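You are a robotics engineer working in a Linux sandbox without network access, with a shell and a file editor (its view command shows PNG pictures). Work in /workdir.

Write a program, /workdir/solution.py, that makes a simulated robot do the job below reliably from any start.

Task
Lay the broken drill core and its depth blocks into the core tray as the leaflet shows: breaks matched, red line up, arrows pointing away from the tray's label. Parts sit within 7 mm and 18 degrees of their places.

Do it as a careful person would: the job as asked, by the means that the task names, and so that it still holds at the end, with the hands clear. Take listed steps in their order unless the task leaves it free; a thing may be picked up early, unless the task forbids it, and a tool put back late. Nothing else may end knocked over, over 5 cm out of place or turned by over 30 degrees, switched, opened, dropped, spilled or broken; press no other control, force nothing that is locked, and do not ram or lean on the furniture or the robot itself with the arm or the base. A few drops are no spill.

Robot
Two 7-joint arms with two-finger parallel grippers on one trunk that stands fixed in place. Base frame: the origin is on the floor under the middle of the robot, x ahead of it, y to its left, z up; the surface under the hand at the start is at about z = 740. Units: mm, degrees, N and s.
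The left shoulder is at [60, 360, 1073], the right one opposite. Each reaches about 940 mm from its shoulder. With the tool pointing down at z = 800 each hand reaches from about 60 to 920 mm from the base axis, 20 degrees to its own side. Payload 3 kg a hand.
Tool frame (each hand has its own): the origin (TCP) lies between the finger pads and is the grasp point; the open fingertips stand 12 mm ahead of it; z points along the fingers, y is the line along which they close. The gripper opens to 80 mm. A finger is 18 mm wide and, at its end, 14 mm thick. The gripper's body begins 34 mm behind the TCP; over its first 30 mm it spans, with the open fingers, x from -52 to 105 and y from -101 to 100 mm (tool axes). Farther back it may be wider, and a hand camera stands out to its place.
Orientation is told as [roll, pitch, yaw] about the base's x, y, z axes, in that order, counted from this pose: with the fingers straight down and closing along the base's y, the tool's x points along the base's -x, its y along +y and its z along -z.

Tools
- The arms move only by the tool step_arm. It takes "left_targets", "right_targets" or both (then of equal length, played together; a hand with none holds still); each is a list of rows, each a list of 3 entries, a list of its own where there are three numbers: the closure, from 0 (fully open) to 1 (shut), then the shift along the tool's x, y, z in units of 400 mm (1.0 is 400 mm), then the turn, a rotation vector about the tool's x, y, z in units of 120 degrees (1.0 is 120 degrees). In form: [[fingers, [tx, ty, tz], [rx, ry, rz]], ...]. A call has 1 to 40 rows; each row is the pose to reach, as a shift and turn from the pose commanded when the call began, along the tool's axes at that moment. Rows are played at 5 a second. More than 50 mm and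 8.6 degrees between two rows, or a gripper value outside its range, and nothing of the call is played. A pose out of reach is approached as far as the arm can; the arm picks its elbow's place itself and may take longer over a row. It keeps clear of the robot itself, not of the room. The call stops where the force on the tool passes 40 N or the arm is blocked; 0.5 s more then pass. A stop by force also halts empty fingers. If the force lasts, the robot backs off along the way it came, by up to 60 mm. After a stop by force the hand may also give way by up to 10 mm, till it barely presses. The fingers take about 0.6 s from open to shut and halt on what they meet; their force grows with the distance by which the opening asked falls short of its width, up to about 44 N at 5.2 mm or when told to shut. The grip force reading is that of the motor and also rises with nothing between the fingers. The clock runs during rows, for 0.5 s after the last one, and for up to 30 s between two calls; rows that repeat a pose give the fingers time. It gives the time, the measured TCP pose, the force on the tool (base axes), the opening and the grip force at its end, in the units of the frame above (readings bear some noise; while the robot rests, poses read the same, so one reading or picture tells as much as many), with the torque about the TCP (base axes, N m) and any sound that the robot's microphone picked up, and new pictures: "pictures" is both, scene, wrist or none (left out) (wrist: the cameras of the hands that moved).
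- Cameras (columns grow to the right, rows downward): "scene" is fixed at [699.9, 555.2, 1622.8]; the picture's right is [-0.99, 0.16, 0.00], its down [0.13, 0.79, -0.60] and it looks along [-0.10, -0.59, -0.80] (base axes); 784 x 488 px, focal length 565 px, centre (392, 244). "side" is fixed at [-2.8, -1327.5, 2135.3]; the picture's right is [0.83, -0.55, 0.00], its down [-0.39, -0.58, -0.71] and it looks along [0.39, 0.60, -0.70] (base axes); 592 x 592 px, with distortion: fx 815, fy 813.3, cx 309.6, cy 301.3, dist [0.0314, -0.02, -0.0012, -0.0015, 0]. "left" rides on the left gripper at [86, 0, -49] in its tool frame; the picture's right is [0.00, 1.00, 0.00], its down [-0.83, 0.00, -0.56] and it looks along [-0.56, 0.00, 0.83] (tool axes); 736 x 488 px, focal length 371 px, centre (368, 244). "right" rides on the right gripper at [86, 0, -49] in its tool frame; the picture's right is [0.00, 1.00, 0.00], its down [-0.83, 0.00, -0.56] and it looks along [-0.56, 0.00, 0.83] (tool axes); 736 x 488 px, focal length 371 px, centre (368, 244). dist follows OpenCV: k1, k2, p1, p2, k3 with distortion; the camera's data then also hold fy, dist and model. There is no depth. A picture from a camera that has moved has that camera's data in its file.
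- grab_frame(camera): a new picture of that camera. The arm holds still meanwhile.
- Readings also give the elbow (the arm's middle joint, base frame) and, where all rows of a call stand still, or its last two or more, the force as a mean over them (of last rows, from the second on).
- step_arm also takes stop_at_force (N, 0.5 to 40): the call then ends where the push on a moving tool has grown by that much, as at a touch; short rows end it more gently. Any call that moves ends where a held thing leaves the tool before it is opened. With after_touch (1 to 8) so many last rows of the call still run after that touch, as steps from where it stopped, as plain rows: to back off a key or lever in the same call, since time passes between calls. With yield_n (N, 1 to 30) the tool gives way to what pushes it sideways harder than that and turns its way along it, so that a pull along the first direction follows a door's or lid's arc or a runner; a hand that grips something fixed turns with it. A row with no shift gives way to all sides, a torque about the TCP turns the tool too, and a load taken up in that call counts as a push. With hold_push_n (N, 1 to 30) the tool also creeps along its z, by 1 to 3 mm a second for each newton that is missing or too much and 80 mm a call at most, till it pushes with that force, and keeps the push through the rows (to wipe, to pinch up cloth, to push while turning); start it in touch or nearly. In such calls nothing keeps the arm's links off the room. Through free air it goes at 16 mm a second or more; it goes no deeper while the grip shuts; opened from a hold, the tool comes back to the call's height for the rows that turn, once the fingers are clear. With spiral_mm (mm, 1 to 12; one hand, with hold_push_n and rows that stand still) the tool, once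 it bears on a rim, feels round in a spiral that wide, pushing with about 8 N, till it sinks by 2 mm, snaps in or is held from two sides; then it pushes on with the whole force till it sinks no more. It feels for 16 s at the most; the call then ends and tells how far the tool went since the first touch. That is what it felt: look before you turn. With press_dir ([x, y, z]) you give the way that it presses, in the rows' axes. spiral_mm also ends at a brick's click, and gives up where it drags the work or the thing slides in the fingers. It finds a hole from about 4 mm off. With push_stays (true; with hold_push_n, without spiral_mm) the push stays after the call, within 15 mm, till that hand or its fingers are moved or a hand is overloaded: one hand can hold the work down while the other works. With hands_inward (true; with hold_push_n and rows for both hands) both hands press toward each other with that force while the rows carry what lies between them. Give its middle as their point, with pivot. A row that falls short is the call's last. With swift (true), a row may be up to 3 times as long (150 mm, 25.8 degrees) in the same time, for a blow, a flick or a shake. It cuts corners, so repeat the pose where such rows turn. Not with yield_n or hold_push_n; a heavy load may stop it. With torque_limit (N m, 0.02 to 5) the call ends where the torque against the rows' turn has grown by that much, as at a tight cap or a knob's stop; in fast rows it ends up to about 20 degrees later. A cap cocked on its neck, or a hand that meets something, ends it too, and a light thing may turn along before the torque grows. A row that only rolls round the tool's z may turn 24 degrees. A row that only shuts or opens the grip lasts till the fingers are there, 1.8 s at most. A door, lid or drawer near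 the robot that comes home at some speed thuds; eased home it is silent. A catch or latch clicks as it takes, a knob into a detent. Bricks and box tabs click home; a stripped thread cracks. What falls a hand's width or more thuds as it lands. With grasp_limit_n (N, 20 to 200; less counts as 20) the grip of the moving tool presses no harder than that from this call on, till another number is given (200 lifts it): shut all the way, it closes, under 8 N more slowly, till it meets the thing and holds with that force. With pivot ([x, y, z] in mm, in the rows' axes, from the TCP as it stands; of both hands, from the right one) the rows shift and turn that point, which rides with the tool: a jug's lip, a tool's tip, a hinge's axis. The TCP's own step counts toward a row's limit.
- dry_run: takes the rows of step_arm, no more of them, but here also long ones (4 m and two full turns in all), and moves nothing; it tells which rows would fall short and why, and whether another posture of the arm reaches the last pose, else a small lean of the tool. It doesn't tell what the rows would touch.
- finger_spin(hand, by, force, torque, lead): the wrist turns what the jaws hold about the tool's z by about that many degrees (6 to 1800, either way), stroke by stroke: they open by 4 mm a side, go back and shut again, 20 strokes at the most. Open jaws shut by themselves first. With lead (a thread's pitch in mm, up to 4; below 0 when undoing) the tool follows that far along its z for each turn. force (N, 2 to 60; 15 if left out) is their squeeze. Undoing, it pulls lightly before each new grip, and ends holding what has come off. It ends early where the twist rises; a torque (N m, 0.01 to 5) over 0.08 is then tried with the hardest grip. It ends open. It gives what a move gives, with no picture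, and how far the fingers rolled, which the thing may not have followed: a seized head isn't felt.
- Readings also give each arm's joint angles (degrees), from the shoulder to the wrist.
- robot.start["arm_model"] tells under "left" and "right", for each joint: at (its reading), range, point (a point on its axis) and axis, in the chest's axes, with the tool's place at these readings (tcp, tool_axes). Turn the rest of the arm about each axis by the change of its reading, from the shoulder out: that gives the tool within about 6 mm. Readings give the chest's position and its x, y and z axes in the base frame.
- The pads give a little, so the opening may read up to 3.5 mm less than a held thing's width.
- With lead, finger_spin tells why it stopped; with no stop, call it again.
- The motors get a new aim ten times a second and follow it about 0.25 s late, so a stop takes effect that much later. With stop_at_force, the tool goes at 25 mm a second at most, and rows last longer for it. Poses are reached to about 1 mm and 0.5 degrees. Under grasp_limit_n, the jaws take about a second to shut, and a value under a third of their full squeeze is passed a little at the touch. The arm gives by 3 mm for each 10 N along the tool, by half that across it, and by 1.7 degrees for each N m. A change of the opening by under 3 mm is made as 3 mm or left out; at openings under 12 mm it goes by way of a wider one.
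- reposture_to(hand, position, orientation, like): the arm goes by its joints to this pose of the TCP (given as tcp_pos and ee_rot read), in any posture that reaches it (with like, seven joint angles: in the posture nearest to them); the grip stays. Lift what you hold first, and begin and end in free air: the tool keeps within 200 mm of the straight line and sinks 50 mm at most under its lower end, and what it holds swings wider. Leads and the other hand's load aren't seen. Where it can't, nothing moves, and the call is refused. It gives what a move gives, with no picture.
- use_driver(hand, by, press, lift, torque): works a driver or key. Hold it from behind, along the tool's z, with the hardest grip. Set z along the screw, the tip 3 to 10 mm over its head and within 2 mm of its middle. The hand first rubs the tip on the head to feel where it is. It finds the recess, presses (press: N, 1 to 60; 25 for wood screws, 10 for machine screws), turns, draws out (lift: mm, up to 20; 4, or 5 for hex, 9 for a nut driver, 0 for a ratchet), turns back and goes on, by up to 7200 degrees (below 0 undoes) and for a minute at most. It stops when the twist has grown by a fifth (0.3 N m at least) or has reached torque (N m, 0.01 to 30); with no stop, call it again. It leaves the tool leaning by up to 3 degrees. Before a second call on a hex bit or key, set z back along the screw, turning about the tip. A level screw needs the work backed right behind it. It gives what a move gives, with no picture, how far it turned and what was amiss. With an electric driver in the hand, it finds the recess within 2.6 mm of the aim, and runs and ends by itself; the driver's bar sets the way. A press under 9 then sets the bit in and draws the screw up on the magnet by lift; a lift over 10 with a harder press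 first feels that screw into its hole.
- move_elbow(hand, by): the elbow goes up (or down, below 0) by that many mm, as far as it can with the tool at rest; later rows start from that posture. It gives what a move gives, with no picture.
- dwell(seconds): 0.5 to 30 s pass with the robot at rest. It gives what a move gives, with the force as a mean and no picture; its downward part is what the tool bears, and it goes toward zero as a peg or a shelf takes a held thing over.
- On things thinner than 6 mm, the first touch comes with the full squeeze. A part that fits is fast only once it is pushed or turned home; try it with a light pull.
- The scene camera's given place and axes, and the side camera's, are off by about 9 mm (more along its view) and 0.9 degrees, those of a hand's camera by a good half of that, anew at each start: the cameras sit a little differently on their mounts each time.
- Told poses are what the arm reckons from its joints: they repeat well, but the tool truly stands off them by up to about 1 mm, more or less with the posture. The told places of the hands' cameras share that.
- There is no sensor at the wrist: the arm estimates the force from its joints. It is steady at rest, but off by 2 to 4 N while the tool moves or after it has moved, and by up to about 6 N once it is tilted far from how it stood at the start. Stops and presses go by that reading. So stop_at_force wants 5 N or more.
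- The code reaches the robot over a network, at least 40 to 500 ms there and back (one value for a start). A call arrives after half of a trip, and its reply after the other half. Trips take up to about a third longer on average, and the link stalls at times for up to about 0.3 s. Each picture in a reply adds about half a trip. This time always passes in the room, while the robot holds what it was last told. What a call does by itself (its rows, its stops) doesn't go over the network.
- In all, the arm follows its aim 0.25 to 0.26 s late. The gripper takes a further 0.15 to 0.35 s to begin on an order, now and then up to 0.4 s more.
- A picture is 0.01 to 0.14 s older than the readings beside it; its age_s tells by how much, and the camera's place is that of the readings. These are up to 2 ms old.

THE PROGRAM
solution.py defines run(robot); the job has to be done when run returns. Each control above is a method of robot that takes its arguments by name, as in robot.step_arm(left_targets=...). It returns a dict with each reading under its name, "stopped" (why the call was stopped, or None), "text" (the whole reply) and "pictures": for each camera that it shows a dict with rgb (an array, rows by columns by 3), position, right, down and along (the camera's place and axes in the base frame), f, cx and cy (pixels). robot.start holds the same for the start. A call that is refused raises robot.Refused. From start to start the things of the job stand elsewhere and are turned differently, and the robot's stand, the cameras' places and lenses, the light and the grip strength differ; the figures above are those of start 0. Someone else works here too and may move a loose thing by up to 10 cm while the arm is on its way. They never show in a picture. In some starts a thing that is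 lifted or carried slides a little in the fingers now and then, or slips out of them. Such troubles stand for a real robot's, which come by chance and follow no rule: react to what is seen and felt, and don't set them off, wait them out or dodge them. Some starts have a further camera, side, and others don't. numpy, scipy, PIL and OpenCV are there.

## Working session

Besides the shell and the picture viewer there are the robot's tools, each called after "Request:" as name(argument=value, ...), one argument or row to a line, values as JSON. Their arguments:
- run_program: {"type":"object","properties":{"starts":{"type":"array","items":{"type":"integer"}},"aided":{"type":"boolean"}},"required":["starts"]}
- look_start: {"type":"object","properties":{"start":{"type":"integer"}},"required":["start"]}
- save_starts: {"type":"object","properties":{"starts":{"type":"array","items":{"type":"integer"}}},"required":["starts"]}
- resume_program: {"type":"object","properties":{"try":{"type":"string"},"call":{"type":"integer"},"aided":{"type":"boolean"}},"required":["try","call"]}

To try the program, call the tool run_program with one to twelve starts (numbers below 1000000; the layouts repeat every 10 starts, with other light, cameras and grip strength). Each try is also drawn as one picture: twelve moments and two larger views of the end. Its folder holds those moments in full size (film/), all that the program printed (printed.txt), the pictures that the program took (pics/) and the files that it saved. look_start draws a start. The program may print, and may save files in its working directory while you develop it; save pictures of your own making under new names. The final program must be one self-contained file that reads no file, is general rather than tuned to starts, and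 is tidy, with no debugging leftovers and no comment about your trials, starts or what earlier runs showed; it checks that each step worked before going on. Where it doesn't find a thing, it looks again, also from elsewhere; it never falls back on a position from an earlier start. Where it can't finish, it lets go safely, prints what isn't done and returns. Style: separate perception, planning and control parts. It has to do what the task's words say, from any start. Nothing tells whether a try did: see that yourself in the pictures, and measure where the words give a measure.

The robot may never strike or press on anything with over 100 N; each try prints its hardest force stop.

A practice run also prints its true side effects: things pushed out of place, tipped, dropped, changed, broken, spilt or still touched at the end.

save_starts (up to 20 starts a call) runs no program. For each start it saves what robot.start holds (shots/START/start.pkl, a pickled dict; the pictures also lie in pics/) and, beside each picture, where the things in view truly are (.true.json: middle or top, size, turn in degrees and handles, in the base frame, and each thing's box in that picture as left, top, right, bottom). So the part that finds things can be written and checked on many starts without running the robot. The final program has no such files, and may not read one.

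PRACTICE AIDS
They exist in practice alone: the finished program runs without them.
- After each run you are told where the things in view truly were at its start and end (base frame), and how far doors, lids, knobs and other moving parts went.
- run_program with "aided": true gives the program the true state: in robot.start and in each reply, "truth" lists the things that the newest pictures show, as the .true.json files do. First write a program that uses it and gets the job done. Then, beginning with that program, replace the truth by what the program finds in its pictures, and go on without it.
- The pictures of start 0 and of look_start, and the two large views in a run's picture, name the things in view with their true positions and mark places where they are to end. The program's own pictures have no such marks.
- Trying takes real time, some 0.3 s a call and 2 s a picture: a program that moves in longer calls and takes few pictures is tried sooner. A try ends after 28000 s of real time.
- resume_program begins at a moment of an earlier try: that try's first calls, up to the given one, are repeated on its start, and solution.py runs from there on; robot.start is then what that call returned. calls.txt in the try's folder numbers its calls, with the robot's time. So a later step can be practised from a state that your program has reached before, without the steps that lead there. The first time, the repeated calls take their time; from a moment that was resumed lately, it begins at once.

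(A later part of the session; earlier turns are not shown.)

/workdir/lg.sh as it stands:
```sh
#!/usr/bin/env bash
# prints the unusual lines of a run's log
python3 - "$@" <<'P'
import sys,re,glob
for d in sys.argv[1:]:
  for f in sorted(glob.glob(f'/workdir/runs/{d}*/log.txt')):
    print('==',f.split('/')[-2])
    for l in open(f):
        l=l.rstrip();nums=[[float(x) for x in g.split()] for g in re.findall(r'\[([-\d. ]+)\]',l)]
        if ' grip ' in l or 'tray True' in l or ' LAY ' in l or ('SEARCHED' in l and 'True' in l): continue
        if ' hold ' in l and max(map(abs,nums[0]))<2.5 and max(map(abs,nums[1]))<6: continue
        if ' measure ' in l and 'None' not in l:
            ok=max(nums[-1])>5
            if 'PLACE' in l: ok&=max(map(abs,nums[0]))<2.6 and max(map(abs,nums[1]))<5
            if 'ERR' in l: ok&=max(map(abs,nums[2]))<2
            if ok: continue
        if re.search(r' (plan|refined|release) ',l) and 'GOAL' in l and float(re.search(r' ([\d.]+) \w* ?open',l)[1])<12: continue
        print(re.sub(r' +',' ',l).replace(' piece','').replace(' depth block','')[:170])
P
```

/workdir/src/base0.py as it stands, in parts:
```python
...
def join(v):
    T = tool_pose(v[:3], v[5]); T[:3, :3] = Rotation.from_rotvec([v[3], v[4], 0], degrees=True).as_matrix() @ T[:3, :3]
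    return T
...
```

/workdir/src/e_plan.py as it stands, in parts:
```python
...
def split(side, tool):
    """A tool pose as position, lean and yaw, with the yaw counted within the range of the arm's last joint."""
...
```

```bash
cd /workdir && ./lg.sh 033_start77 033_start76 033_start80 033_start78
```

```text
== 033_start77
 60 90 survey True [ 714.5 -160.3 739.1][-90. -0.1 0.1] 2 racks, leaflet [ -0. 109.8 -0.2] missing ['short marl'] 435s
 63 126 FOUND short marl [ 876.8 -534.7 757.1][-82.6 0. -0.8]
167 344 ! stopped in row 8 (right hand): the force on the tool changed by as much as was asked; the []
168 345 short right [ 714. -132.4 805.9] yaw 88 tilt 24 lean -6 aim [ 713.6 -129.8 775.1] yaw 88 tilt 23 lean -6 q [ 23. 48. 1. 86. -30. 55. -46.]
171 347 hold [ 1.2 -0. 2.5][-0. -0.3 -1.2]
171 347 release short marl right 18.0 squar open 44 lift 7.4 GOAL 0.0s
172 350 ! stopped in row 9 (right hand): the force on the tool changed by as much as was asked; the []
173 351 short right [ 713.8 -131.6 804.2] yaw 88 tilt 23 lean -5 aim [ 713.6 -128.7 774.9] yaw 88 tilt 23 lean -5 q [ 22. 48. 2. 86. -30. 54. -46.]
180 364 INSPECT
211 425 plan short limestone left 14.9 squar open 44 lift 0.0 REST [ 552. -140. 757.1][ 0. -0. 0.] 4.0s
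220 451 ! stopped in row 9 (left hand): the held thing left the tool; the commanded pose is now the []
221 452 short left [822.3 245.9 830.6] yaw 75 tilt 7 lean -7 aim [ 552. -139.5 785. ] yaw 0 tilt 9 lean -9 q [15. 54. -9. 74. 11. 46. 77.]
224 456 FOUND short limestone [821.5 274.4 760. ][ 82.1 0. -36.7]
224 456 plan short limestone left 20.6 squar open 44 lift 0.0 REST [ 552. -140. 757.1][180. -0. 0.] 1.4s
260 537 ! stopped in row 4 (left hand): the held thing left the tool; the commanded pose is now the []
263 541 FOUND red [563.9 37.4 759.1][ 4.9 0. -0. ]
272 561 ! stopped in row 1 (left hand): the force on the tool passed its limit at 40 N (the readings []
275 564 INSPECT
334 692 hold [ 0.2 -0. -2.9][-0.1 -0.2 0.3]
349 718 INSPECT
357 735 END real 995s cpu 165s 304 MB worst seen [2.4 3.6] max q5 44.6
== 033_start76
 60 103 survey True [ 715.4 -160. 739.9][-90.1 -0. 0.1] 2 racks, leaflet [ -0.1 108.8 -0.2] missing ['short marl'] 407s
 63 138 FOUND short marl [ 768.5 -541.4 765.9][-89.7 0. 0.2]
 74 164 plan short laterite right 25.6 squar open 44 lift 2.6 REST [ 716.1 -249.7 762.9][-90. -0. 0.1] 3.0s
100 226 plan long laterite left 21.8 squar open 44 lift 0.0 REST [540. 292. 757.9][ 0. -0. 0.] 5.4s
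277 638 plan short granite left 15.8 squar open 44 lift 0.0 REST [556. -84. 757.9][180. -0. 0.] 1.2s
328 758 INSPECT
334 773 END real 993s cpu 143s 299 MB worst seen [2. 3.9] max q5 43.6
== 033_start80
 61 99 survey True [ 715.6 -259.8 740.1][-90. -0.1 0.1] 2 racks, leaflet [ -0. 109.8 -0.3] missing [] 396s
104 224 plan short sandstone left 19.4 squar open 44 lift 0.0 REST [544. 32. 758.1][180. -0. 0.] 3.1s
176 382 plan short marl right 18.9 squar open 44 lift 5.5 GOAL 0.7s
179 389 refined short marl right 16.0 squar open 44 lift 3.5 GOAL 0.0s
260 568 plan short granite left 20.9 squar open 44 lift 0.0 REST [ 556. -240. 758.1][180. -0. 0.] 1.2s
283 621 measure short granite None scores [0. 0. 0.]
283 621 plan short granite right 51.5 touch open 80 lift 0.0 REST [ 539.6 -329.1 758.1][-177.8 0. 139.6] 0.2s
287 634 ! stopped in row 17 (right hand): the force on the tool changed by as much as was asked; the []
293 643 plan short granite left 34.5 touch open 80 lift 0.0 REST [ 541.3 -345.8 758.1][-176.5 -0. 91.4] 0.1s
302 667 short left [ 517.3 -275.1 779.4] yaw -147 tilt 13 lean 13 aim [ 516.6 -273.8 775.5] yaw -147 tilt 12 lean 12 q [ 50. 60. 6. 73. -8. 35. -89.]
306 674 short left [ 512.5 -298.8 826.2] yaw -147 tilt 12 lean 12 aim [ 512.9 -300. 831.8] yaw -147 tilt 13 lean 13 q [ 51. 58. 7. 68. -8. 42. -88.]
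346 758 INSPECT
353 774 END real 963s cpu 132s 304 MB worst seen [2.2 2.8] max q5 57.8
== 033_start78
 58 89 survey True [715.3 -59.9 740.2][-90.1 -0.1 0. ] 2 racks, leaflet [ -0.1 107.8 -0.1] missing ['long marl', 'short marl'] 435s
 61 123 FOUND short marl [ 846.2 -435.3 758.2][88.3 -0. 1. ]
 73 144 FOUND long marl [873. 282.8 758.2][-92. -0. 1.4]
223 467 ! stopped in row 17 (left hand): the held thing left the tool; the commanded pose is now the []
224 468 short left [644.6 3.8 830.6] yaw -86 tilt 1 lean -0 aim [657.2 83.2 832. ] yaw -90 tilt 0 lean 0 q [ 25. 42. 8. 95. -7. 44. -51.]
227 473 FOUND red [656.8 -26.3 764.5][89.5 0. 46. ]
350 776 INSPECT
435 959 hold [ 0.6 0. -4.2][-0.3 1.1 -0.6]
452 989 INSPECT
463 1015 END real 1142s cpu 165s 298 MB worst seen [1.6 2.8] max q5 40.5
```

View /workdir/runs/033_start77/film.png

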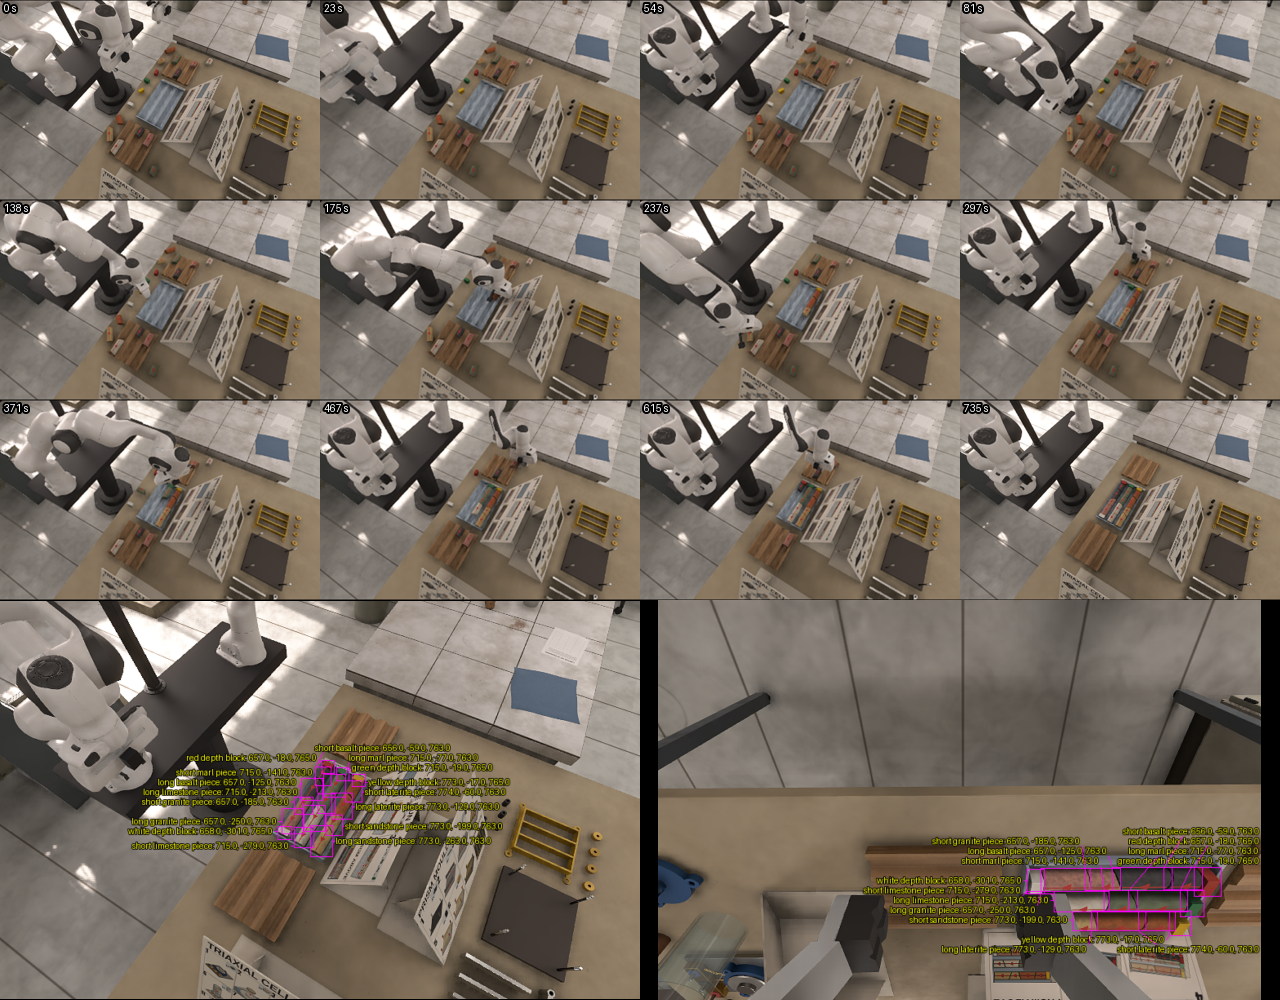

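```bash
cd /workdir && awk '$1>=155 && $1<=192' runs/033_start77/log.txt | cut -c1-190; echo ......; awk '$1>=252 && $1<=280' runs/033_start77/log.txt | cut -c1-190; sed -n '160,176p;262,276p' runs/033_start77/calls.txt | cut -c1-200; ls runs/033_start77/pics | wc -l
```

```text
159   326    measure short marl piece [ 877.1 -534.3  757.1][-82.6   0.   -0.2]  scores [9.  9.1 9.1]
159   326   refined short marl piece right 9.3 squar open 44 lift 2.6 GOAL 0.1s
161   332    grip r 0 gap 35.8 [ 873.9 -523.2  765.6] yaw 95 tilt 22 lean -8 F [-0.4  1.2 -0.7]
166   341    hold [-0.3 -0.3  1. ][0.2 2.6 0.3] 
166   341    tray True [ 714.4 -159.5  739.1][-89.9  -0.1   0.1]
167   344    ! stopped in row 8 (right hand): the force on the tool changed by as much as was asked; the  []
168   345    short right [ 714.  -132.4  805.9] yaw 88 tilt 24 lean -6 aim [ 713.6 -129.8  775.1] yaw 88 tilt 23 lean -6 q [ 23.  48.   1.  86. -30.  55. -46.]
171   347    hold [ 1.2 -0.   2.5][-0.  -0.3 -1.2] 
171   347    tray True [ 714.5 -159.5  739.1][-89.9  -0.1   0.1]
171   347   release short marl piece right 18.0 squar open 44 lift 7.4 GOAL 0.0s
172   350    ! stopped in row 9 (right hand): the force on the tool changed by as much as was asked; the  []
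173   351    short right [ 713.8 -131.6  804.2] yaw 88 tilt 23 lean -5 aim [ 713.6 -128.7  774.9] yaw 88 tilt 23 lean -5 q [ 22.  48.   2.  86. -30.  54. -46.]
176   358    hold [-0.2 -0.1 -0.6][ 0.3  1.7 -0.5] 
176   358    tray True [ 715.3 -159.5  739.1][-89.8  -0.1   0.1]
178   362    grip r 44 gap 43.8 [ 564.8 -138.6  762.7] yaw -4 tilt 26 lean -10 F [-2.1  0.2 -0.4]
180   364    measure short marl piece [ 551.9 -140.   757.1][-179.9   -0.    -0.2]  scores [10.5 10.5 10.5]
180   364 INSPECT
183   368    tray True [ 714.5 -160.6  739.1][-90.   -0.1   0.1]
183   368    measure short sandstone piece PLACE [-0.7  0.6 -0.1][-1.   0.1  1.5]  scores [ 8.1  8.1 10.1]
183   368    measure long sandstone piece PLACE [-0.3 -0.8 -0.2][ 0.2  0.  -3.7]  scores [7.1 7.1 8.9]
185   371    tray True [ 714.6 -161.   739.1][-90.   -0.1   0.1]
185   371    measure yellow depth block PLACE [0.5 0.8 0.1][-1.5 -0.1  0.1]  scores [ 8.7  8.5 10.7]
185   371    measure short laterite piece PLACE [0.  0.5 0. ][ 0.3  0.1 -0.7]  scores [ 9.6  9.6 12.1]
185   371    measure long laterite piece PLACE [ 1.5 -0.1 -0.1][ 0.2  0.  -0.9]  scores [7.4 7.3 9.2]
185   371    measure green depth block PLACE [-2.   1.4  0.1][ 1.1 -0.1  0.1]  scores [6.2 6.1 7.8 6.1 6.6 2.5 4.6 4.3 7.7 6.1 3.  4.6 4.5 6.8 5.8 4.2 4.1 4.5 6.8 7.3 4.  4.7 3.  4.3 4.6 5.4
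185   371    measure long marl piece PLACE [ 1.9 -0.3  0.1][-0.1  0.1 -1.4]  scores [10.   9.9 12.5]
187   374    measure short marl piece [ 551.2 -139.9  757.1][-179.9   -0.     0. ]  scores [9.6 9.6 9.6]
187   374   SEARCHED short marl piece True
187   374   plan short marl piece right 0.4 squar open 44 lift 0.0 GOAL 0.1s
189   376    measure short marl piece [ 552.  -139.8  757.1][-179.6    0.     0.3]  scores [10.2 10.3 10.3]
191   382    grip r 0 gap 35.5 [ 551.7 -139.4  764.3] yaw 0 tilt 0 lean -0 F [-1.9 -1.1 -0.8]
......
257   530    measure red depth block [562.9  38.4 759.1][ 5.1 -0.   0. ]  scores [10.7 10.7 13.4]
259   535    grip l 0 gap 36.5 [562.9  38.7 771.1] yaw 5 tilt 0 lean 0 F [2.5 0.7 0.6]
260   537    ! stopped in row 4 (left hand): the held thing left the tool; the commanded pose is now the  []
263   541    FOUND red depth block [563.9  37.4 759.1][ 4.9  0.  -0. ] 
263   541   SEARCHED red depth block True
263   541   plan red depth block left 0.4 squar open 44 lift 0.0 GOAL 0.1s
265   543    measure red depth block [564.   37.8 759.1][ 4.8 -0.  -0. ]  scores [11.  11.  13.7]
267   549    grip l 0 gap 36.5 [563.7  37.4 770.9] yaw 5 tilt 0 lean 0 F [2.6 0.8 1.8]
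270   556    hold [ 1.6 -0.7  0.1][-0.2 -0.7  0.1] 
270   556    tray True [ 714.3 -160.4  739.1][-90.   -0.1   0.1]
272   561    ! stopped in row 1 (left hand): the force on the tool passed its limit at 40 N (the readings []
273   562    grip l 44 gap 44.5 [657.2 -15.9 776.5] yaw -90 tilt 1 lean -0 F [2.9 0.7 0. ]
275   564    measure red depth block PLACE [-2.3  0.1  0.2][ 0.3  0.  -0.1]  scores [10.9 10.9 17.2]
275   564   SEARCHED red depth block True
275   564 INSPECT
279   574    tray True [ 714.7 -160.9  739.1][-90.   -0.1   0.1]
279   574    measure short sandstone piece PLACE [-1.1  0.9 -0.1][-0.7  0.1  1.3]  scores [ 8.4  8.4 10.6]
279   574    measure long sandstone piece PLACE [-0.6 -0.6 -0.2][ 0.3  0.  -3.8]  scores [6.9 7.  8.8]
279   574    measure long limestone piece PLACE [-0.3 -0.4 -0.1][ 0.1  0.1 -3.7]  scores [ 8.2  8.4 10.5]
279   574    measure short limestone piece PLACE [-0.5 -0.6 -0.1][-0.5  0.  -0.9]  scores [ 8.9  8.6 10.8]
160 330.1 s step_arm
161 331.7 s step_arm
162 333.0 s step_arm
163 336.4 s step_arm
164 339.6 s step_arm
165 340.9 s step_arm
166 341.0 s grab_frame
167 343.5 s step_arm
168 344.9 s step_arm
169 346.0 s step_arm
170 347.4 s step_arm
171 347.5 s grab_frame
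172 350.0 s step_arm
173 351.4 s step_arm
174 352.6 s step_arm
175 357.5 s step_arm
176 357.6 s grab_frame
262 540.8 s step_arm
263 540.9 s grab_frame
264 543.4 s step_arm
265 543.5 s grab_frame
266 547.3 s step_arm
267 549.3 s step_arm
268 550.7 s step_arm
269 555.5 s step_arm
270 555.6 s grab_frame
271 559.6 s step_arm
272 560.7 s step_arm
273 562.0 s step_arm
274 563.6 s step_arm
275 563.7 s grab_frame
276 568.9 s step_arm
192
```

```bash
cd /workdir && awk '$1>=256 && $1<=325' runs/033_start80/log.txt | cut -c1-190
```

```text
256   560    hold [ 0.3 -0.   0.9][0.1 0.  0.2] 
256   560    tray True [ 715.2 -259.5  740.1][-90.   -0.1   0.1]
258   566    grip r 44 gap 44.2 [ 657.3 -219.3  771.5] yaw 90 tilt 2 lean 2 F [-1.5  0.2  2.1]
260   568    measure long basalt piece PLACE [-1.  -0.1  0.2][ 0.   0.1 -0.4]  scores [ 9.3  9.3 11.7]
260   568   SEARCHED long basalt piece True
260   568 LAY short granite piece [894.5  88.1 758.1][178.1  -0.    0.2]
260   568   SEARCHED short granite piece True
260   568   plan short granite piece left 20.9 squar open 44 lift 0.0 REST [ 556.  -240.   758.1][180.  -0.   0.] 1.2s
266   583    measure short granite piece [893.9  88.7 758.1][177.9   0.   -0.5]  scores [10.6 10.6 10.6]
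268   589    grip l 0 gap 36.1 [882.   90.1 763.9] yaw -178 tilt 31 lean 8 F [-0.8 -0.4  0.8]
272   600    hold [ 0.   0.1 -0.1][-0.3  0.8  0.6] 
272   600    tray True [ 715.4 -259.5  740.1][-90.   -0.1   0.1]
274   604    grip l 44 gap 43.9 [ 544.  -239.7  764.6] yaw -175 tilt 30 lean 8 F [-0.7  0.2  0.6]
276   606    measure short granite piece [ 556.4 -240.6  758.1][-179.8    0.    -0.5]  scores [10.7 10.7 10.7]
276   606   SEARCHED short granite piece True
276   606   plan short granite piece right 1.2 squar open 44 lift 2.2 GOAL 0.1s
283   621    measure short granite piece None  scores [0. 0. 0.]
283   621   SEARCHED short granite piece True
283   621   plan short granite piece right 51.5 touch open 80 lift 0.0 REST [ 539.6 -329.1  758.1][-177.8    0.   139.6] 0.2s
286   630    measure short granite piece [ 538.  -299.9  758.1][-177.2   -0.   145.4]  scores [10.5 10.5  9.4]
287   634    ! stopped in row 17 (right hand): the force on the tool changed by as much as was asked; the []
293   643    measure short granite piece [ 539.5 -317.   758.1][-176.5   -0.    91.4]  scores [8.6 8.8 8.6]
293   643   SEARCHED short granite piece True
293   643   plan short granite piece left 34.5 touch open 80 lift 0.0 REST [ 541.3 -345.8  758.1][-176.5   -0.    91.4] 0.1s
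300   661    measure short granite piece [ 539.5 -317.3  758.1][-177.2   -0.    91.5]  scores [9.9 9.9 9.9]
302   667    short left [ 517.3 -275.1  779.4] yaw -147 tilt 13 lean 13 aim [ 516.6 -273.8  775.5] yaw -147 tilt 12 lean 12 q [ 50.  60.   6.  73.  -8.  35. -89.]
306   674    short left [ 512.5 -298.8  826.2] yaw -147 tilt 12 lean 12 aim [ 512.9 -300.   831.8] yaw -147 tilt 13 lean 13 q [ 51.  58.   7.  68.  -8.  42. -88.]
307   674    measure short granite piece [ 540.6 -334.3  758.1][-177.1    0.    35.6]  scores [10.6 10.6 10.6]
307   674   SEARCHED short granite piece True
307   674   plan short granite piece right 7.6 squar open 44 lift 3.5 GOAL 0.1s
312   687    measure short granite piece [ 541.1 -334.3  758.1][-178.     0.    36.7]  scores [10.5 10.5 10.5]
314   693    grip r 0 gap 35.4 [ 541.4 -330.9  767.1] yaw 2 tilt 23 lean -23 F [ 0.4  1.3 -0.8]
318   701    hold [1.9 0.4 0.2][ 0.4  0.2 -1.4] 
318   701    tray True [ 715.6 -259.5  740.1][-90.   -0.1   0.1]
320   707    grip r 44 gap 43.5 [ 658.8 -284.   775.9] yaw 90 tilt 9 lean 9 F [ 0.2 -0.4 -1.1]
322   708    measure short granite piece PLACE [-0.8  1.1  0.1][-0.3  0.   2. ]  scores [ 8.8  8.7 11.6]
322   708   SEARCHED short granite piece True
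322   708 LAY long granite piece [ 568.8 -619.5  758.1][-56.7   0.   -0.3]
322   708   SEARCHED long granite piece True
322   708   plan long granite piece right 1.2 squar open 44 lift 2.2 GOAL 0.3s
324   712    measure long granite piece [ 568.3 -618.5  758.1][-56.9  -0.   -0. ]  scores [10.5 10.5 10.5]
```

```bash
cd /workdir && ls runs/033_start77; cat pv.py; python pv.py .8 033_start77,166,171,270,275
```

```text
calls.txt
film
film.png
log.txt
pics
printed.txt
solution.py
state.pkl
from dev import *
ims=[];s=float(sys.argv[1])
for a in sys.argv[2:]:
    r,*ns=a.split(',');R=Run(r)
    for n in ns:
        i=min(range(len(R.looks)),key=lambda i:abs(R.looks[i]['n']-int(n)));im=cv2.resize(R.pic(i).rgb,None,fx=s,fy=s,interpolation=cv2.INTER_AREA)
        cv2.putText(im,str(R.looks[i]['n']),(5,20),0,.7,(255,255,0),2);ims.append(im)
k=min(len(ims),int(1250/ims[0].shape[1]))
while len(ims)%k: ims.append(ims[0]*0)
cv2.imwrite('v/a.png',np.vstack([np.hstack(ims[i:i+k]) for i in range(0,len(ims),k)])[...,::-1])
```

View /workdir/v/a.png

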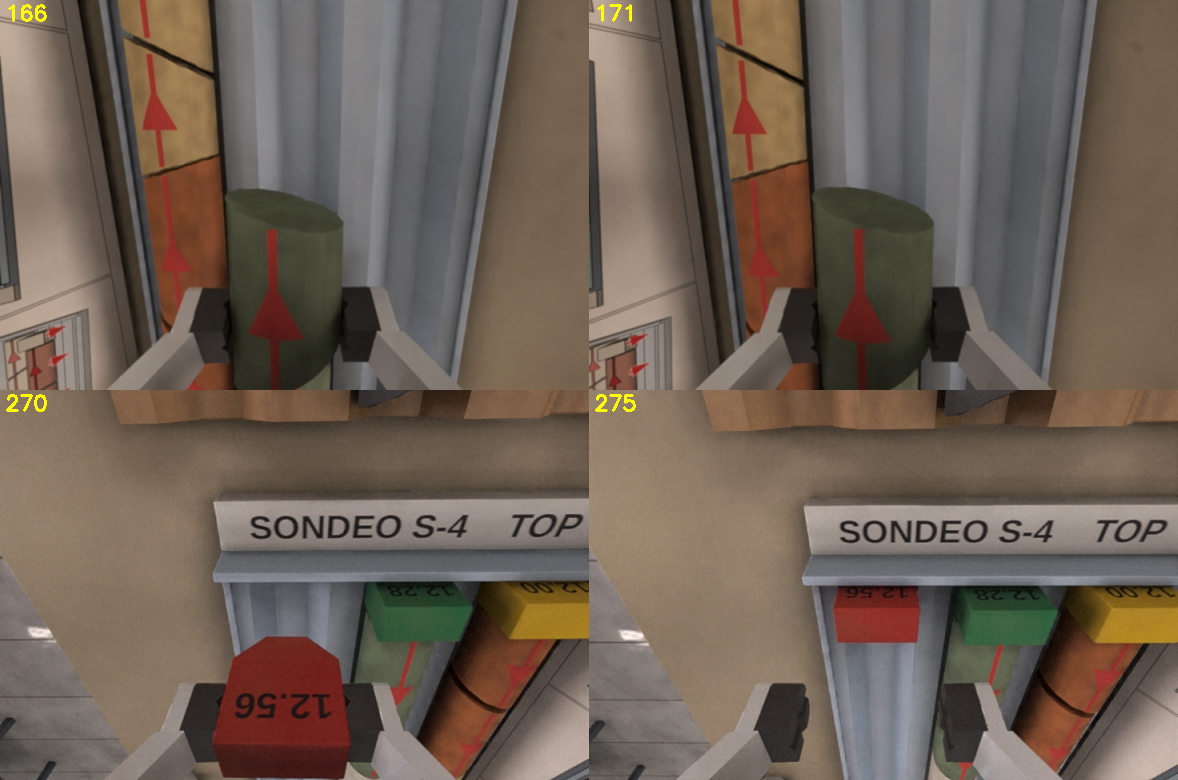

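```bash
cd /workdir && grep -B7 -A3 "passed its limit" runs/0{21,23,24,25,28,33}_*/log.txt | cut -c1-200 | head -60; cat mkres.py
```

```text
runs/023_start59/log.txt-413   924    grip r 44 gap 43.8 [541.2 162.7 766.9] yaw 4 tilt 20 lean -17 F [-0.5  0.1  1.2]
runs/023_start59/log.txt-415   925    measure long basalt piece [540.5 160.3 757.2][ 0.2  0.  51.9]  scores [9.4 9.3 9.3]
runs/023_start59/log.txt-415   925   SEARCHED long basalt piece True
runs/023_start59/log.txt-415   925   plan long basalt piece left 17.5 touch open 80 lift 0.0 REST [540.4 185.8 757.2][ 0.2  0.  51.9] 0.3s
runs/023_start59/log.txt-422   941    measure long basalt piece [540.6 160.2 757.2][ 0.1 -0.  52.9]  scores [9.1 9.  8.1]
runs/023_start59/log.txt-423   945    ! stopped in row 17 (left hand): the force on the tool changed by as much as was asked; the  []
runs/023_start59/log.txt-424   946    short left [589.4 164.8 799.7] yaw -75 tilt 12 lean 12 aim [589.6 164.9 794.3] yaw -75 tilt 12 lean 12
runs/023_start59/log.txt:425   948    ! stopped in row 6 (left hand): the force on the tool passed its limit at 40 N (the readings []
runs/023_start59/log.txt-426   950    short left [590.  173.  799.4] yaw -75 tilt 11 lean 11 aim [589.3 198.8 796.7] yaw -75 tilt 12 lean 12
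runs/023_start59/log.txt-428   951    measure long basalt piece [539.9 166.  757.2][-0.1 -0.  35.3]  scores [ 0.5  0.  10.4  5.3 10.4]
runs/023_start59/log.txt-428   951   SEARCHED long basalt piece True
--
runs/033_start77/log.txt-263   541    FOUND red depth block [563.9  37.4 759.1][ 4.9  0.  -0. ] 
runs/033_start77/log.txt-263   541   SEARCHED red depth block True
runs/033_start77/log.txt-263   541   plan red depth block left 0.4 squar open 44 lift 0.0 GOAL 0.1s
runs/033_start77/log.txt-265   543    measure red depth block [564.   37.8 759.1][ 4.8 -0.  -0. ]  scores [11.  11.  13.7]
runs/033_start77/log.txt-267   549    grip l 0 gap 36.5 [563.7  37.4 770.9] yaw 5 tilt 0 lean 0 F [2.6 0.8 1.8]
runs/033_start77/log.txt-270   556    hold [ 1.6 -0.7  0.1][-0.2 -0.7  0.1] 
runs/033_start77/log.txt-270   556    tray True [ 714.3 -160.4  739.1][-90.   -0.1   0.1]
runs/033_start77/log.txt:272   561    ! stopped in row 1 (left hand): the force on the tool passed its limit at 40 N (the readings []
runs/033_start77/log.txt-273   562    grip l 44 gap 44.5 [657.2 -15.9 776.5] yaw -90 tilt 1 lean -0 F [2.9 0.7 0. ]
runs/033_start77/log.txt-275   564    measure red depth block PLACE [-2.3  0.1  0.2][ 0.3  0.  -0.1]  scores [10.9 10.9 17.2]
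runs/033_start77/log.txt-275   564   SEARCHED red depth block True
"""python mkres.py RUN CALL extra.py -> solution.py that restores the scene of that moment (dev only)"""
from dev import *
import base64
R=Run(sys.argv[1]);i=R.idx(int(sys.argv[2]))
nxt=R.looks[min(i+1,len(R.looks)-1)]['scene']
def plain(o):
    if isinstance(o,np.ndarray): return ('ARR',o.dtype.str,o.shape,o.tobytes())
    if isinstance(o,dict): return {k:plain(v) for k,v in o.items()}
    if isinstance(o,(list,tuple)): return [plain(v) for v in o]
    if isinstance(o,np.generic): return o.item()
    return o
blob=base64.b85encode(zlib.compress(pickle.dumps(plain(dict(survey=R.d['survey'],scene=nxt,cams=R.d['cams']))))).decode()
open('src/restore.py','w').write('''

import base64
def _unplain(o):
    if isinstance(o,tuple): return np.frombuffer(o[3],o[1]).reshape(o[2]).copy()
    if isinstance(o,dict): return {k:_unplain(v) for k,v in o.items()}
    if isinstance(o,list): return [_unplain(v) for v in o]
    return o
def _restore(j,shift):
    D=_unplain(pickle.loads(zlib.decompress(base64.b85decode(%r))))
    j.arms['left'].robot.start.setdefault('arm_model',{'left': {'at': [1.23, -5.77, 0.22, 131.94, 0.04, 53.86, 1.47], 'range': [[-164.0, 164.0], [-99.0, 99.0], [-164.0, 164.0], [6.0, 174.0], [-164.0, 164.0], [-33.0, 179.0], [-209.0, 119.0]], 'point': [[60.0, 360.0, 0.0], [60.0, 360.0, 0.0], [28.2, 360.7, 314.4], [110.3, 358.6, 322.7], [468.8, 349.6, 162.7], [468.8, 349.6, 162.7], [556.8, 347.4, 55.7]], 'axis': [[0.0, 0.0, -1.0], [0.0215, 0.9998, 0.0], [0.1006, -0.0022, -0.9949], [0.0252, 0.9997, 0.0004], [-0.8071, 0.0201, 0.5901], [0.0248, 0.9997, -0.0002], [0.0004, 0.0002, 1.0]], 'slides': [False, False, False, False, False, False, False], 'tcp': [556.7, 347.4, -44.3], 'tool_axes': [[-1.0, -0.0009, 0.0004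], [-0.0009, 1.0, -0.0002], [-0.0004, -0.0002, -1.0]]}, 'right': {'at': [23.09, 10.28, 3.02, 115.12, -0.71, 54.62, 26.46], 'range': [[-164.0, 164.0], [-99.0, 99.0], [-164.0, 164.0], [6.0, 174.0], [-164.0, 164.0], [-33.0, 179.0], [-209.0, 119.0]], 'point': [[60.0, -360.0, 0.0], [60.0, -360.0, 0.0], [111.9, -337.9, 310.9], [184.7, -302.1, 296.2], [508.3, -142.3, 141.2], [508.3, -142.3, 141.2], [587.1, -103.2, 34.2]], 'axis': [[0.0, 0.0, 1.0], [-0.3921, 0.9199, 0.0], [0.1641, 0.0699, 0.984], [-0.4392, 0.8983, 0.0094], [0.7301, 0.363, -0.579], [-0.4456, 0.8952, -0.0007], [0.0002, -0.0006, -1.0]], 'slides': [False, False, False, False, False, False, False], 'tcp': [587.1, -103.2, -65.8], 'tool_axes': [[-1.0, 0.0, -0.0002], [0.0, 1.0, -0.0006], [0.0002, -0.0006, -1.0]]}})
    v,d,S=D['survey'],D['scene'],j.scene
    for k,a in j.arms.items(): a.camera.__dict__.update(D['cams'][k])
    S.tray.pose=d['tray'];S.height=v['tray'][2,3];S.racks=[Thing(RACK,r) for r in d['racks']];S.bare=v['bare'].copy();S.clutter=cKDTree(v['obst'])
    if v['leaflet']: S.leaflet=Thing(leaflet_stand(v['leaflet'][0]),v['leaflet'][1])
    for p,T,h in zip(S.parts,d['parts'],d['held']):p.pose=T;p.held=h
    S.find_outline();_S['survey']=v
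    return True
Job.survey=_restore
'''%blob)
os.system('./mk.sh src/debug.py src/restore.py '+' '.join(sys.argv[3:]))
```

```bash
cd /workdir && cat src/d_scene.py
```

```text
class Scene:
    """What is known of the table and of the things on it."""
    DOUBTFUL, FAIR, SURE, BEYOND_DOUBT, LIKELIER = 0.22, 0.35, 0.5, 0.8, 1.12

    def __init__(self):
        self.parts = [Part(name, shape, pose((x, y, TRAY_FLOOR - shape.low[2])))
                      for y, row in LEAFLET for name, x, shape in row]
        self.tray, self.racks = Thing(TRAY), []
        self.height = TABLE_HEIGHT
        self.bare, self.outline = np.zeros(GROUND.shape[:2], bool), None
        self.leaflet, self.clutter = None, cKDTree(np.empty((0, 3)))

    def boards(self):
        return [] if self.tray.pose is None else [self.tray, Thing(LABEL, self.tray.pose)] + self.racks

    def known_parts(self, without=None):
        return [part for part in self.parts if part.pose is not None and part is not without]

    def parts_shown(self, picture, spot, radius):
        """The parts around a spot that a picture shows whole."""
        return [part for part in self.known_parts()
                if norm(part.pose[:3, 3] - spot) < radius and picture.shows(apply(part.pose, part.shape.corners)).all()]

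    def things(self, without=None):
        return self.boards() + self.known_parts(without)

    def solids(self, without=None):
        return self.things(without) + ([self.leaflet] if self.leaflet else [])

    def places(self, part):
        return [self.tray.pose @ part.place @ turn for turn in part.shape.symmetries]

    def misfit(self, part, frame=None):
        """How far a part is, or would be at some pose, off its place, in mm and in degrees."""
        frame = part.pose if frame is None else frame
        if frame is None:
            return np.inf, np.inf
        steps = inverse(np.array(self.places(part))) @ frame
        return norm(steps[0, :3, 3]), norm(turn_of(steps)).min()

    def find_tray(self, pictures):
        """Finds the tray roughly, and its label's end by the colour."""
        label = grid(np.arange(-182, -164, 3), np.arange(-60, 61, 10), [5]).reshape(-1, 3)
        pale = [picture.share("pale") for picture in pictures]
        self.tray.pose = max(next(board_guesses(pictures, TRAY, self.height), [])[::2], default=None,
                             key=lambda guess: seen_share(pictures, pale, apply(guess, label)).mean())
        return self.tray.pose is not None

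    def calibrate(self, pictures, cameras):
        """Fits the tray's pose and the cameras' mounts together; at first without the channels, which look alike."""
        found = Fit(self.tray.pose, 0.0, 0)
        for _ in range(3):
            for shape, reaches in ((PLAIN_TRAY, (40, 30, 22, 16, 12)), (TRAY, (8, 6, 5, 3, 2, 1, 1))):
                found = fit(pictures, shape, moved(found.pose, (TABLE_HEIGHT - found.pose[2, 3]) * Z), (), reaches,
                            (20, 20, 4, 0.05, 0.05, 5), cameras=cameras)
            if found.score > self.BEYOND_DOUBT:
                break
        self.tray.pose, self.height = found.pose, found.pose[2, 3]
        return found.score > 0.7

    def fit_board(self, pictures, shape, guess):
        views = sorted(pictures, key=lambda picture: -picture.shows(apply(guess, shape.corners)).sum())[:4]
        return fit(views, shape, guess, self.known_parts(), (7, 5, 3, 2, 1.5), (10, 10, 0.3, 0.05, 0.05, 4))

    def measure_tray(self, picture):
        """Refines the tray's pose from close by."""
        found = fit([picture], TRAY, self.tray.pose, self.known_parts(), (4, 2, 1, 1), (0.5, 2, 0.1, 0.02, 0.02, 0.3))
        if found.score > self.FAIR:
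            self.tray.pose = moved(found.pose, (self.height - found.pose[2, 3]) * Z)

    def find_racks(self, pictures):
        fits = [max((self.fit_board(pictures, RACK, guess) for guess in guesses[:2]), key=score_of)
                for guesses in board_guesses(pictures, RACK, self.height)]
        self.racks = [Thing(RACK, found.pose) for found in fits if found.score > 0.25]

    def find_clutter(self, triples, pictures):
        """Maps all else that stands up from the table as a cloud of points, with the room under it taken as solid."""
        def unexplained(points):
            points = points[(points[:, 2] > self.height + 25) & ~vacant(pictures, points)]
            for thing in self.solids():
                points = points[thing.distance(points, 30) > 25]
            return points

        known = [apply(thing.pose, thing.shape.corners) for thing in self.solids()]
        cloud = unexplained(np.concatenate([stereo_points(*order, known) for first, middle, last in triples
                                            for order in ((first, last, middle), (middle, last, first))]))
        cloud = thinned(cloud[cKDTree(cloud).query_ball_point(cloud, 10, return_length=True) >= 10], 4)
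        beneath = thinned(np.concatenate([cloud - drop * Z for drop in range(8, 400, 8)]), 8)
        self.clutter = cKDTree(np.concatenate([cloud, unexplained(beneath)]))

    def note_bare_table(self, picture):
        points = GROUND + self.height * Z
        steep = unit(picture.eye - points)[..., 2] > 0.5
        self.bare |= steep & (sample(picture.open * picture.share("table"), picture.project(points)) > 0.7)

    def find_outline(self):
        """The table's outline: the hull of the bare patches that hang together with the tray."""
        points = GROUND + self.height * Z
        tray = self.tray.distance(points, 10) < 5
        top = ndimage.binary_opening(self.bare, iterations=2) | tray
        labels = ndimage.label(ndimage.binary_dilation(top, iterations=6))[0]
        self.outline = cv2.convexHull(np.float32(points[top & (labels == labels[tray][0]), :2]))

    def gap_to_edge(self, frame):
        return cv2.pointPolygonTest(self.outline, frame[:2, 3].tolist(), True)

    def over_table(self, frame):
        rows, columns = np.abs(GROUND[:, 0, 0] - frame[0, 3]) < 22, np.abs(GROUND[0, :, 1] - frame[1, 3]) < 22
        foot = np.array([[*frame[:2, 3], self.height]])
        return self.bare[rows][:, columns].any() or any(board.distance(foot, 60)[0] < 60 for board in self.boards())

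    def floor_under(self, frame):
        """How high above the table the channels lie at a place; 0 off the tray and the racks."""
        return max((TRAY_FLOOR if board is self.tray else RACK_FLOOR for board in [self.tray] + self.racks
                    if (np.abs(local(board.pose, frame[:3, 3]))[:2] < board.shape.high[:2]).all()), default=0.0)

    def gap_to_things(self, part, points, limit):
        return min(thing.distance(points, limit).min() for thing in self.solids(part))

    def plausible(self, pictures, part, frame):
        """Whether a pose puts a part on the table, in no other thing's room and nowhere seen to be empty."""
        body = apply(frame, 0.6 * part.shape.skin)
        return (self.over_table(frame) and 0 < body[:, 2].min() - self.height < 60
                and self.gap_to_things(part, body, 1) > 0
                and all(seen_through(picture, part.shape, frame) < 0.3 for picture in pictures))

    def let_down(self, shape, frame, eye):
        """A level pose, slid along the line of sight until the shape bears on the table, a rack or the tray."""
        ray, floor = (eye - frame[:3, 3]) / (eye[2] - frame[2, 3]), self.height + self.floor_under(frame)
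        skin = apply(frame, shape.skin)
        shifts = (floor - apply(frame, shape.corners)[:, 2].min() + np.arange(16)[:, None]) * ray
        depths = -np.min([board.distance(skin + shifts[:, None], 1) for board in self.boards()], axis=(0, 2))
        return moved(frame, shifts[np.argmax(depths < 1.5)])

    def fit_lying(self, views, part, frame):
        """Fits a part near a pose, given that it lies level."""
        rest, rolls = part.shape.rests_near(frame)[0], isinstance(part.shape, Core)
        yaw, _, roll = angles_of(frame @ inverse(rest))
        level = pose(frame[:3, 3], yaw, 0, roll * rolls) @ moved(rest, -rest[:3, 3])
        found = fit_part(views, part.shape, self.let_down(part.shape, level, views[0].eye), self.things(part),
                         slack=(8, 8, 0.05, 15 if rolls else 0.2, 0.2, 15), axes=pose(yaw=yaw))
        return found._replace(score=found.score * self.LIKELIER)

    def weighed(self, views, part, found):
        """A fit with its score weighed by how usual its pose is, and by whether the part's print confirms it."""
        frame = found.pose
        if isinstance(part.shape, Core):
            oddness = mark_hidden(views, frame) + abs(frame[2, 0])
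        else:
            oddness = 2 * ((frame[2, 2] < 0.95) - max(print_seen(view, part.shape, frame) for view in views))
        oddness -= 2 * np.less(self.misfit(part, frame), (5, 12)).all()
        return found._replace(score=found.score / self.LIKELIER ** oddness)

    def best_fit(self, pictures, views, part, guesses):
        """The best plausible fit of a part to some of the pictures, from any of some rough poses.

        Where a part has room to lie level, it is unlikely to hang above that in much the same attitude.
        """
        fits, size = [], norm(part.shape.high)
        for guess in guesses:
            free = fit_part(views, part.shape, guess, self.things(part))
            if free.score > 0.1:
                lying = self.fit_lying(views, part, free.pose)
                rise = free.pose[2, 3] - lying.pose[2, 3]
                if rise < 3 and alike(free.pose, lying.pose, 15, np.degrees(7 / size)):
                    free = free._replace(pose=lying.pose)
                elif alike(free.pose, lying.pose, 60, np.degrees(max(rise, 7) / size)):
                    afloat = self.gap_to_things(part, apply(lying.pose, part.shape.skin), 1) > -4
                    free = free._replace(score=free.score / self.LIKELIER ** (4 * afloat))
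                fits += [lying, free]
        return max((self.weighed(views, part, found) for found in fits if self.plausible(pictures, part, found.pose)),
                   key=score_of, default=NO_FIT)

    def sighting(self, pictures, part, spot):
        """The best fit of a part to the patch of colour at a spot."""
        def best_of(attitudes):
            return self.best_fit(pictures, views, part, rough_poses(views, part.shape, spot, attitudes))

        found, views = NO_FIT, None
        for _ in range(2):
            spot = np.r_[spot[:2], self.height + 20]
            if views != (views := best_views(pictures, part.shape, spot)):
                found = best_of(part.shape.outlines)
                if found.score < self.BEYOND_DOUBT and self.gap_to_things(part, spot[None], 35) < 35:
                    found = max(found, best_of(part.shape.leanings), key=score_of)
            if found.score > self.DOUBTFUL:
                spot = found.pose[:3, 3]
        return found

    def find_parts(self, pictures):
        """Looks for all parts that have no known pose. Doubtful sightings are kept as clues."""
        missing = [part for part in self.parts if part.pose is None and not part.held]
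        sightings = [(self.sighting(pictures, part, spot), part) for part in missing
                     for spot in spots_like(pictures, part.shape, self.height) if self.over_table(pose(spot))]
        for found, part in sorted(sightings, key=lambda pair: -pair[0].score):
            if part.pose is None and found.score > self.DOUBTFUL and self.plausible([], part, found.pose):
                if found.score > self.SURE:
                    part.pose = found.pose
                    self.clutter = cKDTree(self.clutter.data[part.distance(self.clutter.data, 30) > 25])
                elif not any(alike(clue, found.pose, 30, 180) for clue in part.clues):
                    part.clues.append(found.pose)

    def measure(self, picture, part):
        """Fits a part anew near its known pose, or notes that it isn't there."""
        views = [picture]
        found = max(self.weighed(views, part, self.fit_lying(views, part, part.pose)),
                    self.best_fit(views, views, part, [part.pose]), key=score_of)
        if found.score < self.BEYOND_DOUBT:
            found = max(found, self.sighting(views, part, part.pose[:3, 3]), key=score_of)
        frames = found.pose @ np.array(part.shape.symmetries)
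        frame = frames[norm(turn_of(inverse(part.pose) @ frames)).argmin()]
        if found.score > (self.DOUBTFUL if alike(frame, part.pose, 4, 8) else self.FAIR):
            part.pose = frame
        else:
            part.lose()

    def review(self, picture, sought=()):
        """Takes in a new picture: measures the sought parts anew, and notes which others have left or turned up."""
        self.note_bare_table(picture)
        for part in self.known_parts():
            if part not in sought and seen_through(picture, part.shape, part.pose) > 0.4:
                part.lose()
        for part in sought:
            self.measure(picture, part)
        self.find_parts([picture])

    def measure_grasp(self, picture, part, tool, grasp):
        """The tool's pose in the frame of the part that it holds, as the picture shows it."""
        slack = (4, 0.4, 4, 6 if isinstance(part.shape, Core) else 1, 8, 1)
        best = Fit(tool @ inverse(grasp), self.FAIR, 0)
        for x, z, pitch in [(0, 0, 0)] + list(itertools.product((0, -10, 10), (4,), (0, -15, 15))):
            guess = tool @ pose((x, 0, z), 0, pitch) @ inverse(grasp)
            best = max(best, fit([picture], part.shape, guess, slack=slack, axes=tool), key=score_of)
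            if best.score > 0.7:
                break
        return inverse(best.pose) @ tool
```

```bash
cd /workdir && cp solution.py /tmp/sol_debug.py && cat > solution.py <<'E'
def run(robot):
    print(robot.start["text"][:1500])
    r=robot.dwell(seconds=0.5);print(r["text"][:900])
    r=robot.step_arm(left_targets=[[1,[0,0,0],[0,0,0]]]*4,pictures="wrist");print(r["text"][:1500])
E
```

```text
(no output)
```

Request:
resume_program(
  try="033_start77",
  call=271,
)

```text
start 77: the program ran to its end; ended at 562 s after 2 calls; force stops 0; side effects: cr block2 is still touched; picture: runs/034_start77/film.png
truly, at the start (base frame, mm): yellow depth block middle [552.0, -144.0, 760.0], turned 154.0 degrees; short laterite piece middle [549.0, -389.0, 758.0], turned -38.0 degrees; long laterite piece middle [548.0, 293.0, 758.0], turned -125.0 degrees; short sandstone piece middle [537.0, 156.0, 758.0], turned -127.0 degrees; long sandstone piece middle [548.0, -486.0, 758.0], turned -52.0 degrees; green depth block middle [541.0, -53.0, 760.0], turned -92.0 degrees; long marl piece middle [632.0, 221.0, 766.0], turned -90.0 degrees; short marl piece middle [877.0, -532.0, 758.0], turned -83.0 degrees; long limestone piece middle [632.0, -526.0, 766.0], turned 90.0 degrees; short limestone piece middle [858.0, 323.0, 758.0], turned 88.0 degrees; red depth block middle [564.0, 39.0, 760.0], turned 5.0 degrees; short basalt piece middle [700.0, -397.0, 766.0], turned -90.0 degrees; long basalt piece middle [700.0, 106.0, 766.0], turned -90.0 degrees; short granite piece middle [768.0, 240.0, 766.0], turned 90.0 degrees; long granite piece middle [768.0, -405.0, 766.0], turned -90.0 degrees; white depth block middle [548.0, -266.0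, 760.0], turned 92.0 degrees
truly, at the end (base frame, mm): yellow depth block middle [773.0, -17.0, 765.0], turned 91.0 degrees; short laterite piece middle [774.0, -60.0, 763.0], turned -90.0 degrees; long laterite piece middle [773.0, -129.0, 763.0], turned -90.0 degrees; short sandstone piece middle [773.0, -199.0, 763.0], turned -90.0 degrees; long sandstone piece middle [773.0, -263.0, 763.0], turned -90.0 degrees; green depth block middle [715.0, -19.0, 765.0], turned -90.0 degrees; long marl piece middle [715.0, -77.0, 763.0], turned -90.0 degrees; short marl piece middle [715.0, -141.0, 763.0], turned -90.0 degrees; long limestone piece middle [715.0, -213.0, 763.0], turned -90.0 degrees; short limestone piece middle [715.0, -279.0, 763.0], turned -90.0 degrees; red depth block middle [657.0, -18.0, 766.0], turned -90.0 degrees; short basalt piece middle [700.0, -397.0, 766.0], turned -90.0 degrees; long basalt piece middle [699.0, 106.0, 766.0], turned -90.0 degrees; short granite piece middle [767.0, 241.0, 766.0], turned 90.0 degrees; long granite piece middle [768.0, -405.0, 766.0], turned -90.0 degrees; white depth block middle [548.0, -266.0, 760.0], turned 92.0 degrees
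clock: 559.6
left_tcp_pos: [657.1, -15.7, 776.3]
left_ee_rot: [-0.1, 0.3, -89.9]
left_wrist_force: [2.2, 0.1, 2.0]
left_ft_torque: [-0.08, 0.24, -0.01]
left_finger_gap: 36.5
left_grasp_force: 41.8
left_joint angles: [15.7, 53.3, 20.2, 85.6, -23.1, 45.6, -45.1]
left_elbow: [341.1, 252.0, 1200.2]
right_tcp_pos: [339.8, -430.0, 1060.2]
right_ee_rot: [0.0, -0.2, 0.1]
right_wrist_force: [-0.4, -0.8, -0.6]
right_ft_torque: [0.12, 0.07, -0.18]
right_finger_gap: 43.5
right_grasp_force: 0.1
right_joint angles: [-13.6, -49.3, -0.5, 162.4, -0.3, 66.7, -13.9]
right_elbow: [-121.0, -316.9, 1341.0]
left joints allow a turn about the tool's z of: [180.0, -200.0]
chest position: [0.0, -0.1, 1073.1]
chest axes: [[1.0, 0.0, 0.0], [0.0, 1.0, 0.0], [0.0, 0.0, 1.0]]
clock: 560.6
left_tcp_pos: [657.1, -15.8, 776.4]
left_ee_rot: [-0.1, 0.3, -89.9]
left_wrist_force: [2.1, 0.1, 1.9]
left_mean force: [2.18, 0.09, 1.95]
left_ft_torque: [-0.09, 0.22, -0.01]
left_finger_gap: 36.5
left_grasp_force: 41.9
left_joint angles: [15.7, 53.3, 20.2, 85.6, -23.1, 45.6, -45.1]
left_elbow: [341.1, 252.0, 1200.2]
right_tcp_pos: [339.8, -430.0, 1060.2]
right_ee_rot: [0.0, -0.2, 0.1]
right_wrist_force: [-0.4, -0.8, -0.5]
right_mean force: [-0.41, -0.81, -0.57]
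right_ft_torque: [0.13, 0.07, -0.18]
right_finger_gap: 43.5
right_grasp_force: 0.2
right_joint angles: [-13.6, -49.3, -0.5, 162.4, -0.3, 66.7, -13.9]
right_elbow: [-121.0, -316.9, 1341.0]
chest position: [0.0, -0.1, 1073.1]
chest axes: [[1.0, 0.0, 0.0], [0.0, 1.0, 0.0], [0.0, 0.0, 1.0]]
clock: 562.0
left_tcp_pos: [657.1, -15.7, 776.4]
left_ee_rot: [-0.1, 0.3, -89.9]
left_wrist_force: [2.2, 0.1, 2.0]
left_mean force: [2.17, 0.08, 1.97]
left_ft_torque: [-0.07, 0.22, -0.02]
left_finger_gap: 36.5
left_grasp_force: 42.4
left_joint angles: [15.7, 53.3, 20.2, 85.6, -23.1, 45.6, -45.1]
left_elbow: [341.1, 252.0, 1200.2]
right_tcp_pos: [339.8, -430.0, 1060.2]
right_ee_rot: [0.0, -0.2, 0.1]
right_wrist_force: [-0.4, -0.8, -0.6]
right_mean force: [-0.39, -0.8, -0.57]
right_ft_torque: [0.13, 0.07, -0.19]
right_finger_gap: 43.5
right_grasp_force: 0.0
right_joint angles: [-13.6, -49.3, -0.5, 162.4, -0.3, 66.7, -13.9]
right_elbow: [-121.0, -316.9, 1341.0]
left joints allow a turn about the tool's z of: [180.0, -200.0]
chest position: [0.0, -0.1, 1073.1]
chest axes: [[1.0, 0.0, 0.0], [0.0, 1.0, 0.0], [0.0, 0.0, 1.0]]
```

```bash
cd /workdir && cat > solution.py <<'E'
def run(robot):
    show=lambda r:print("\n".join(l for l in r["text"].split("\n") if not l.startswith(("right","chest"))),"\n")
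    show(robot.start)
    show(robot.step_arm(left_targets=[[1-44.2/80,[0,0,0],[0,0,0]]]*3,pictures="wrist"))
E
```

```text
(no output)
```

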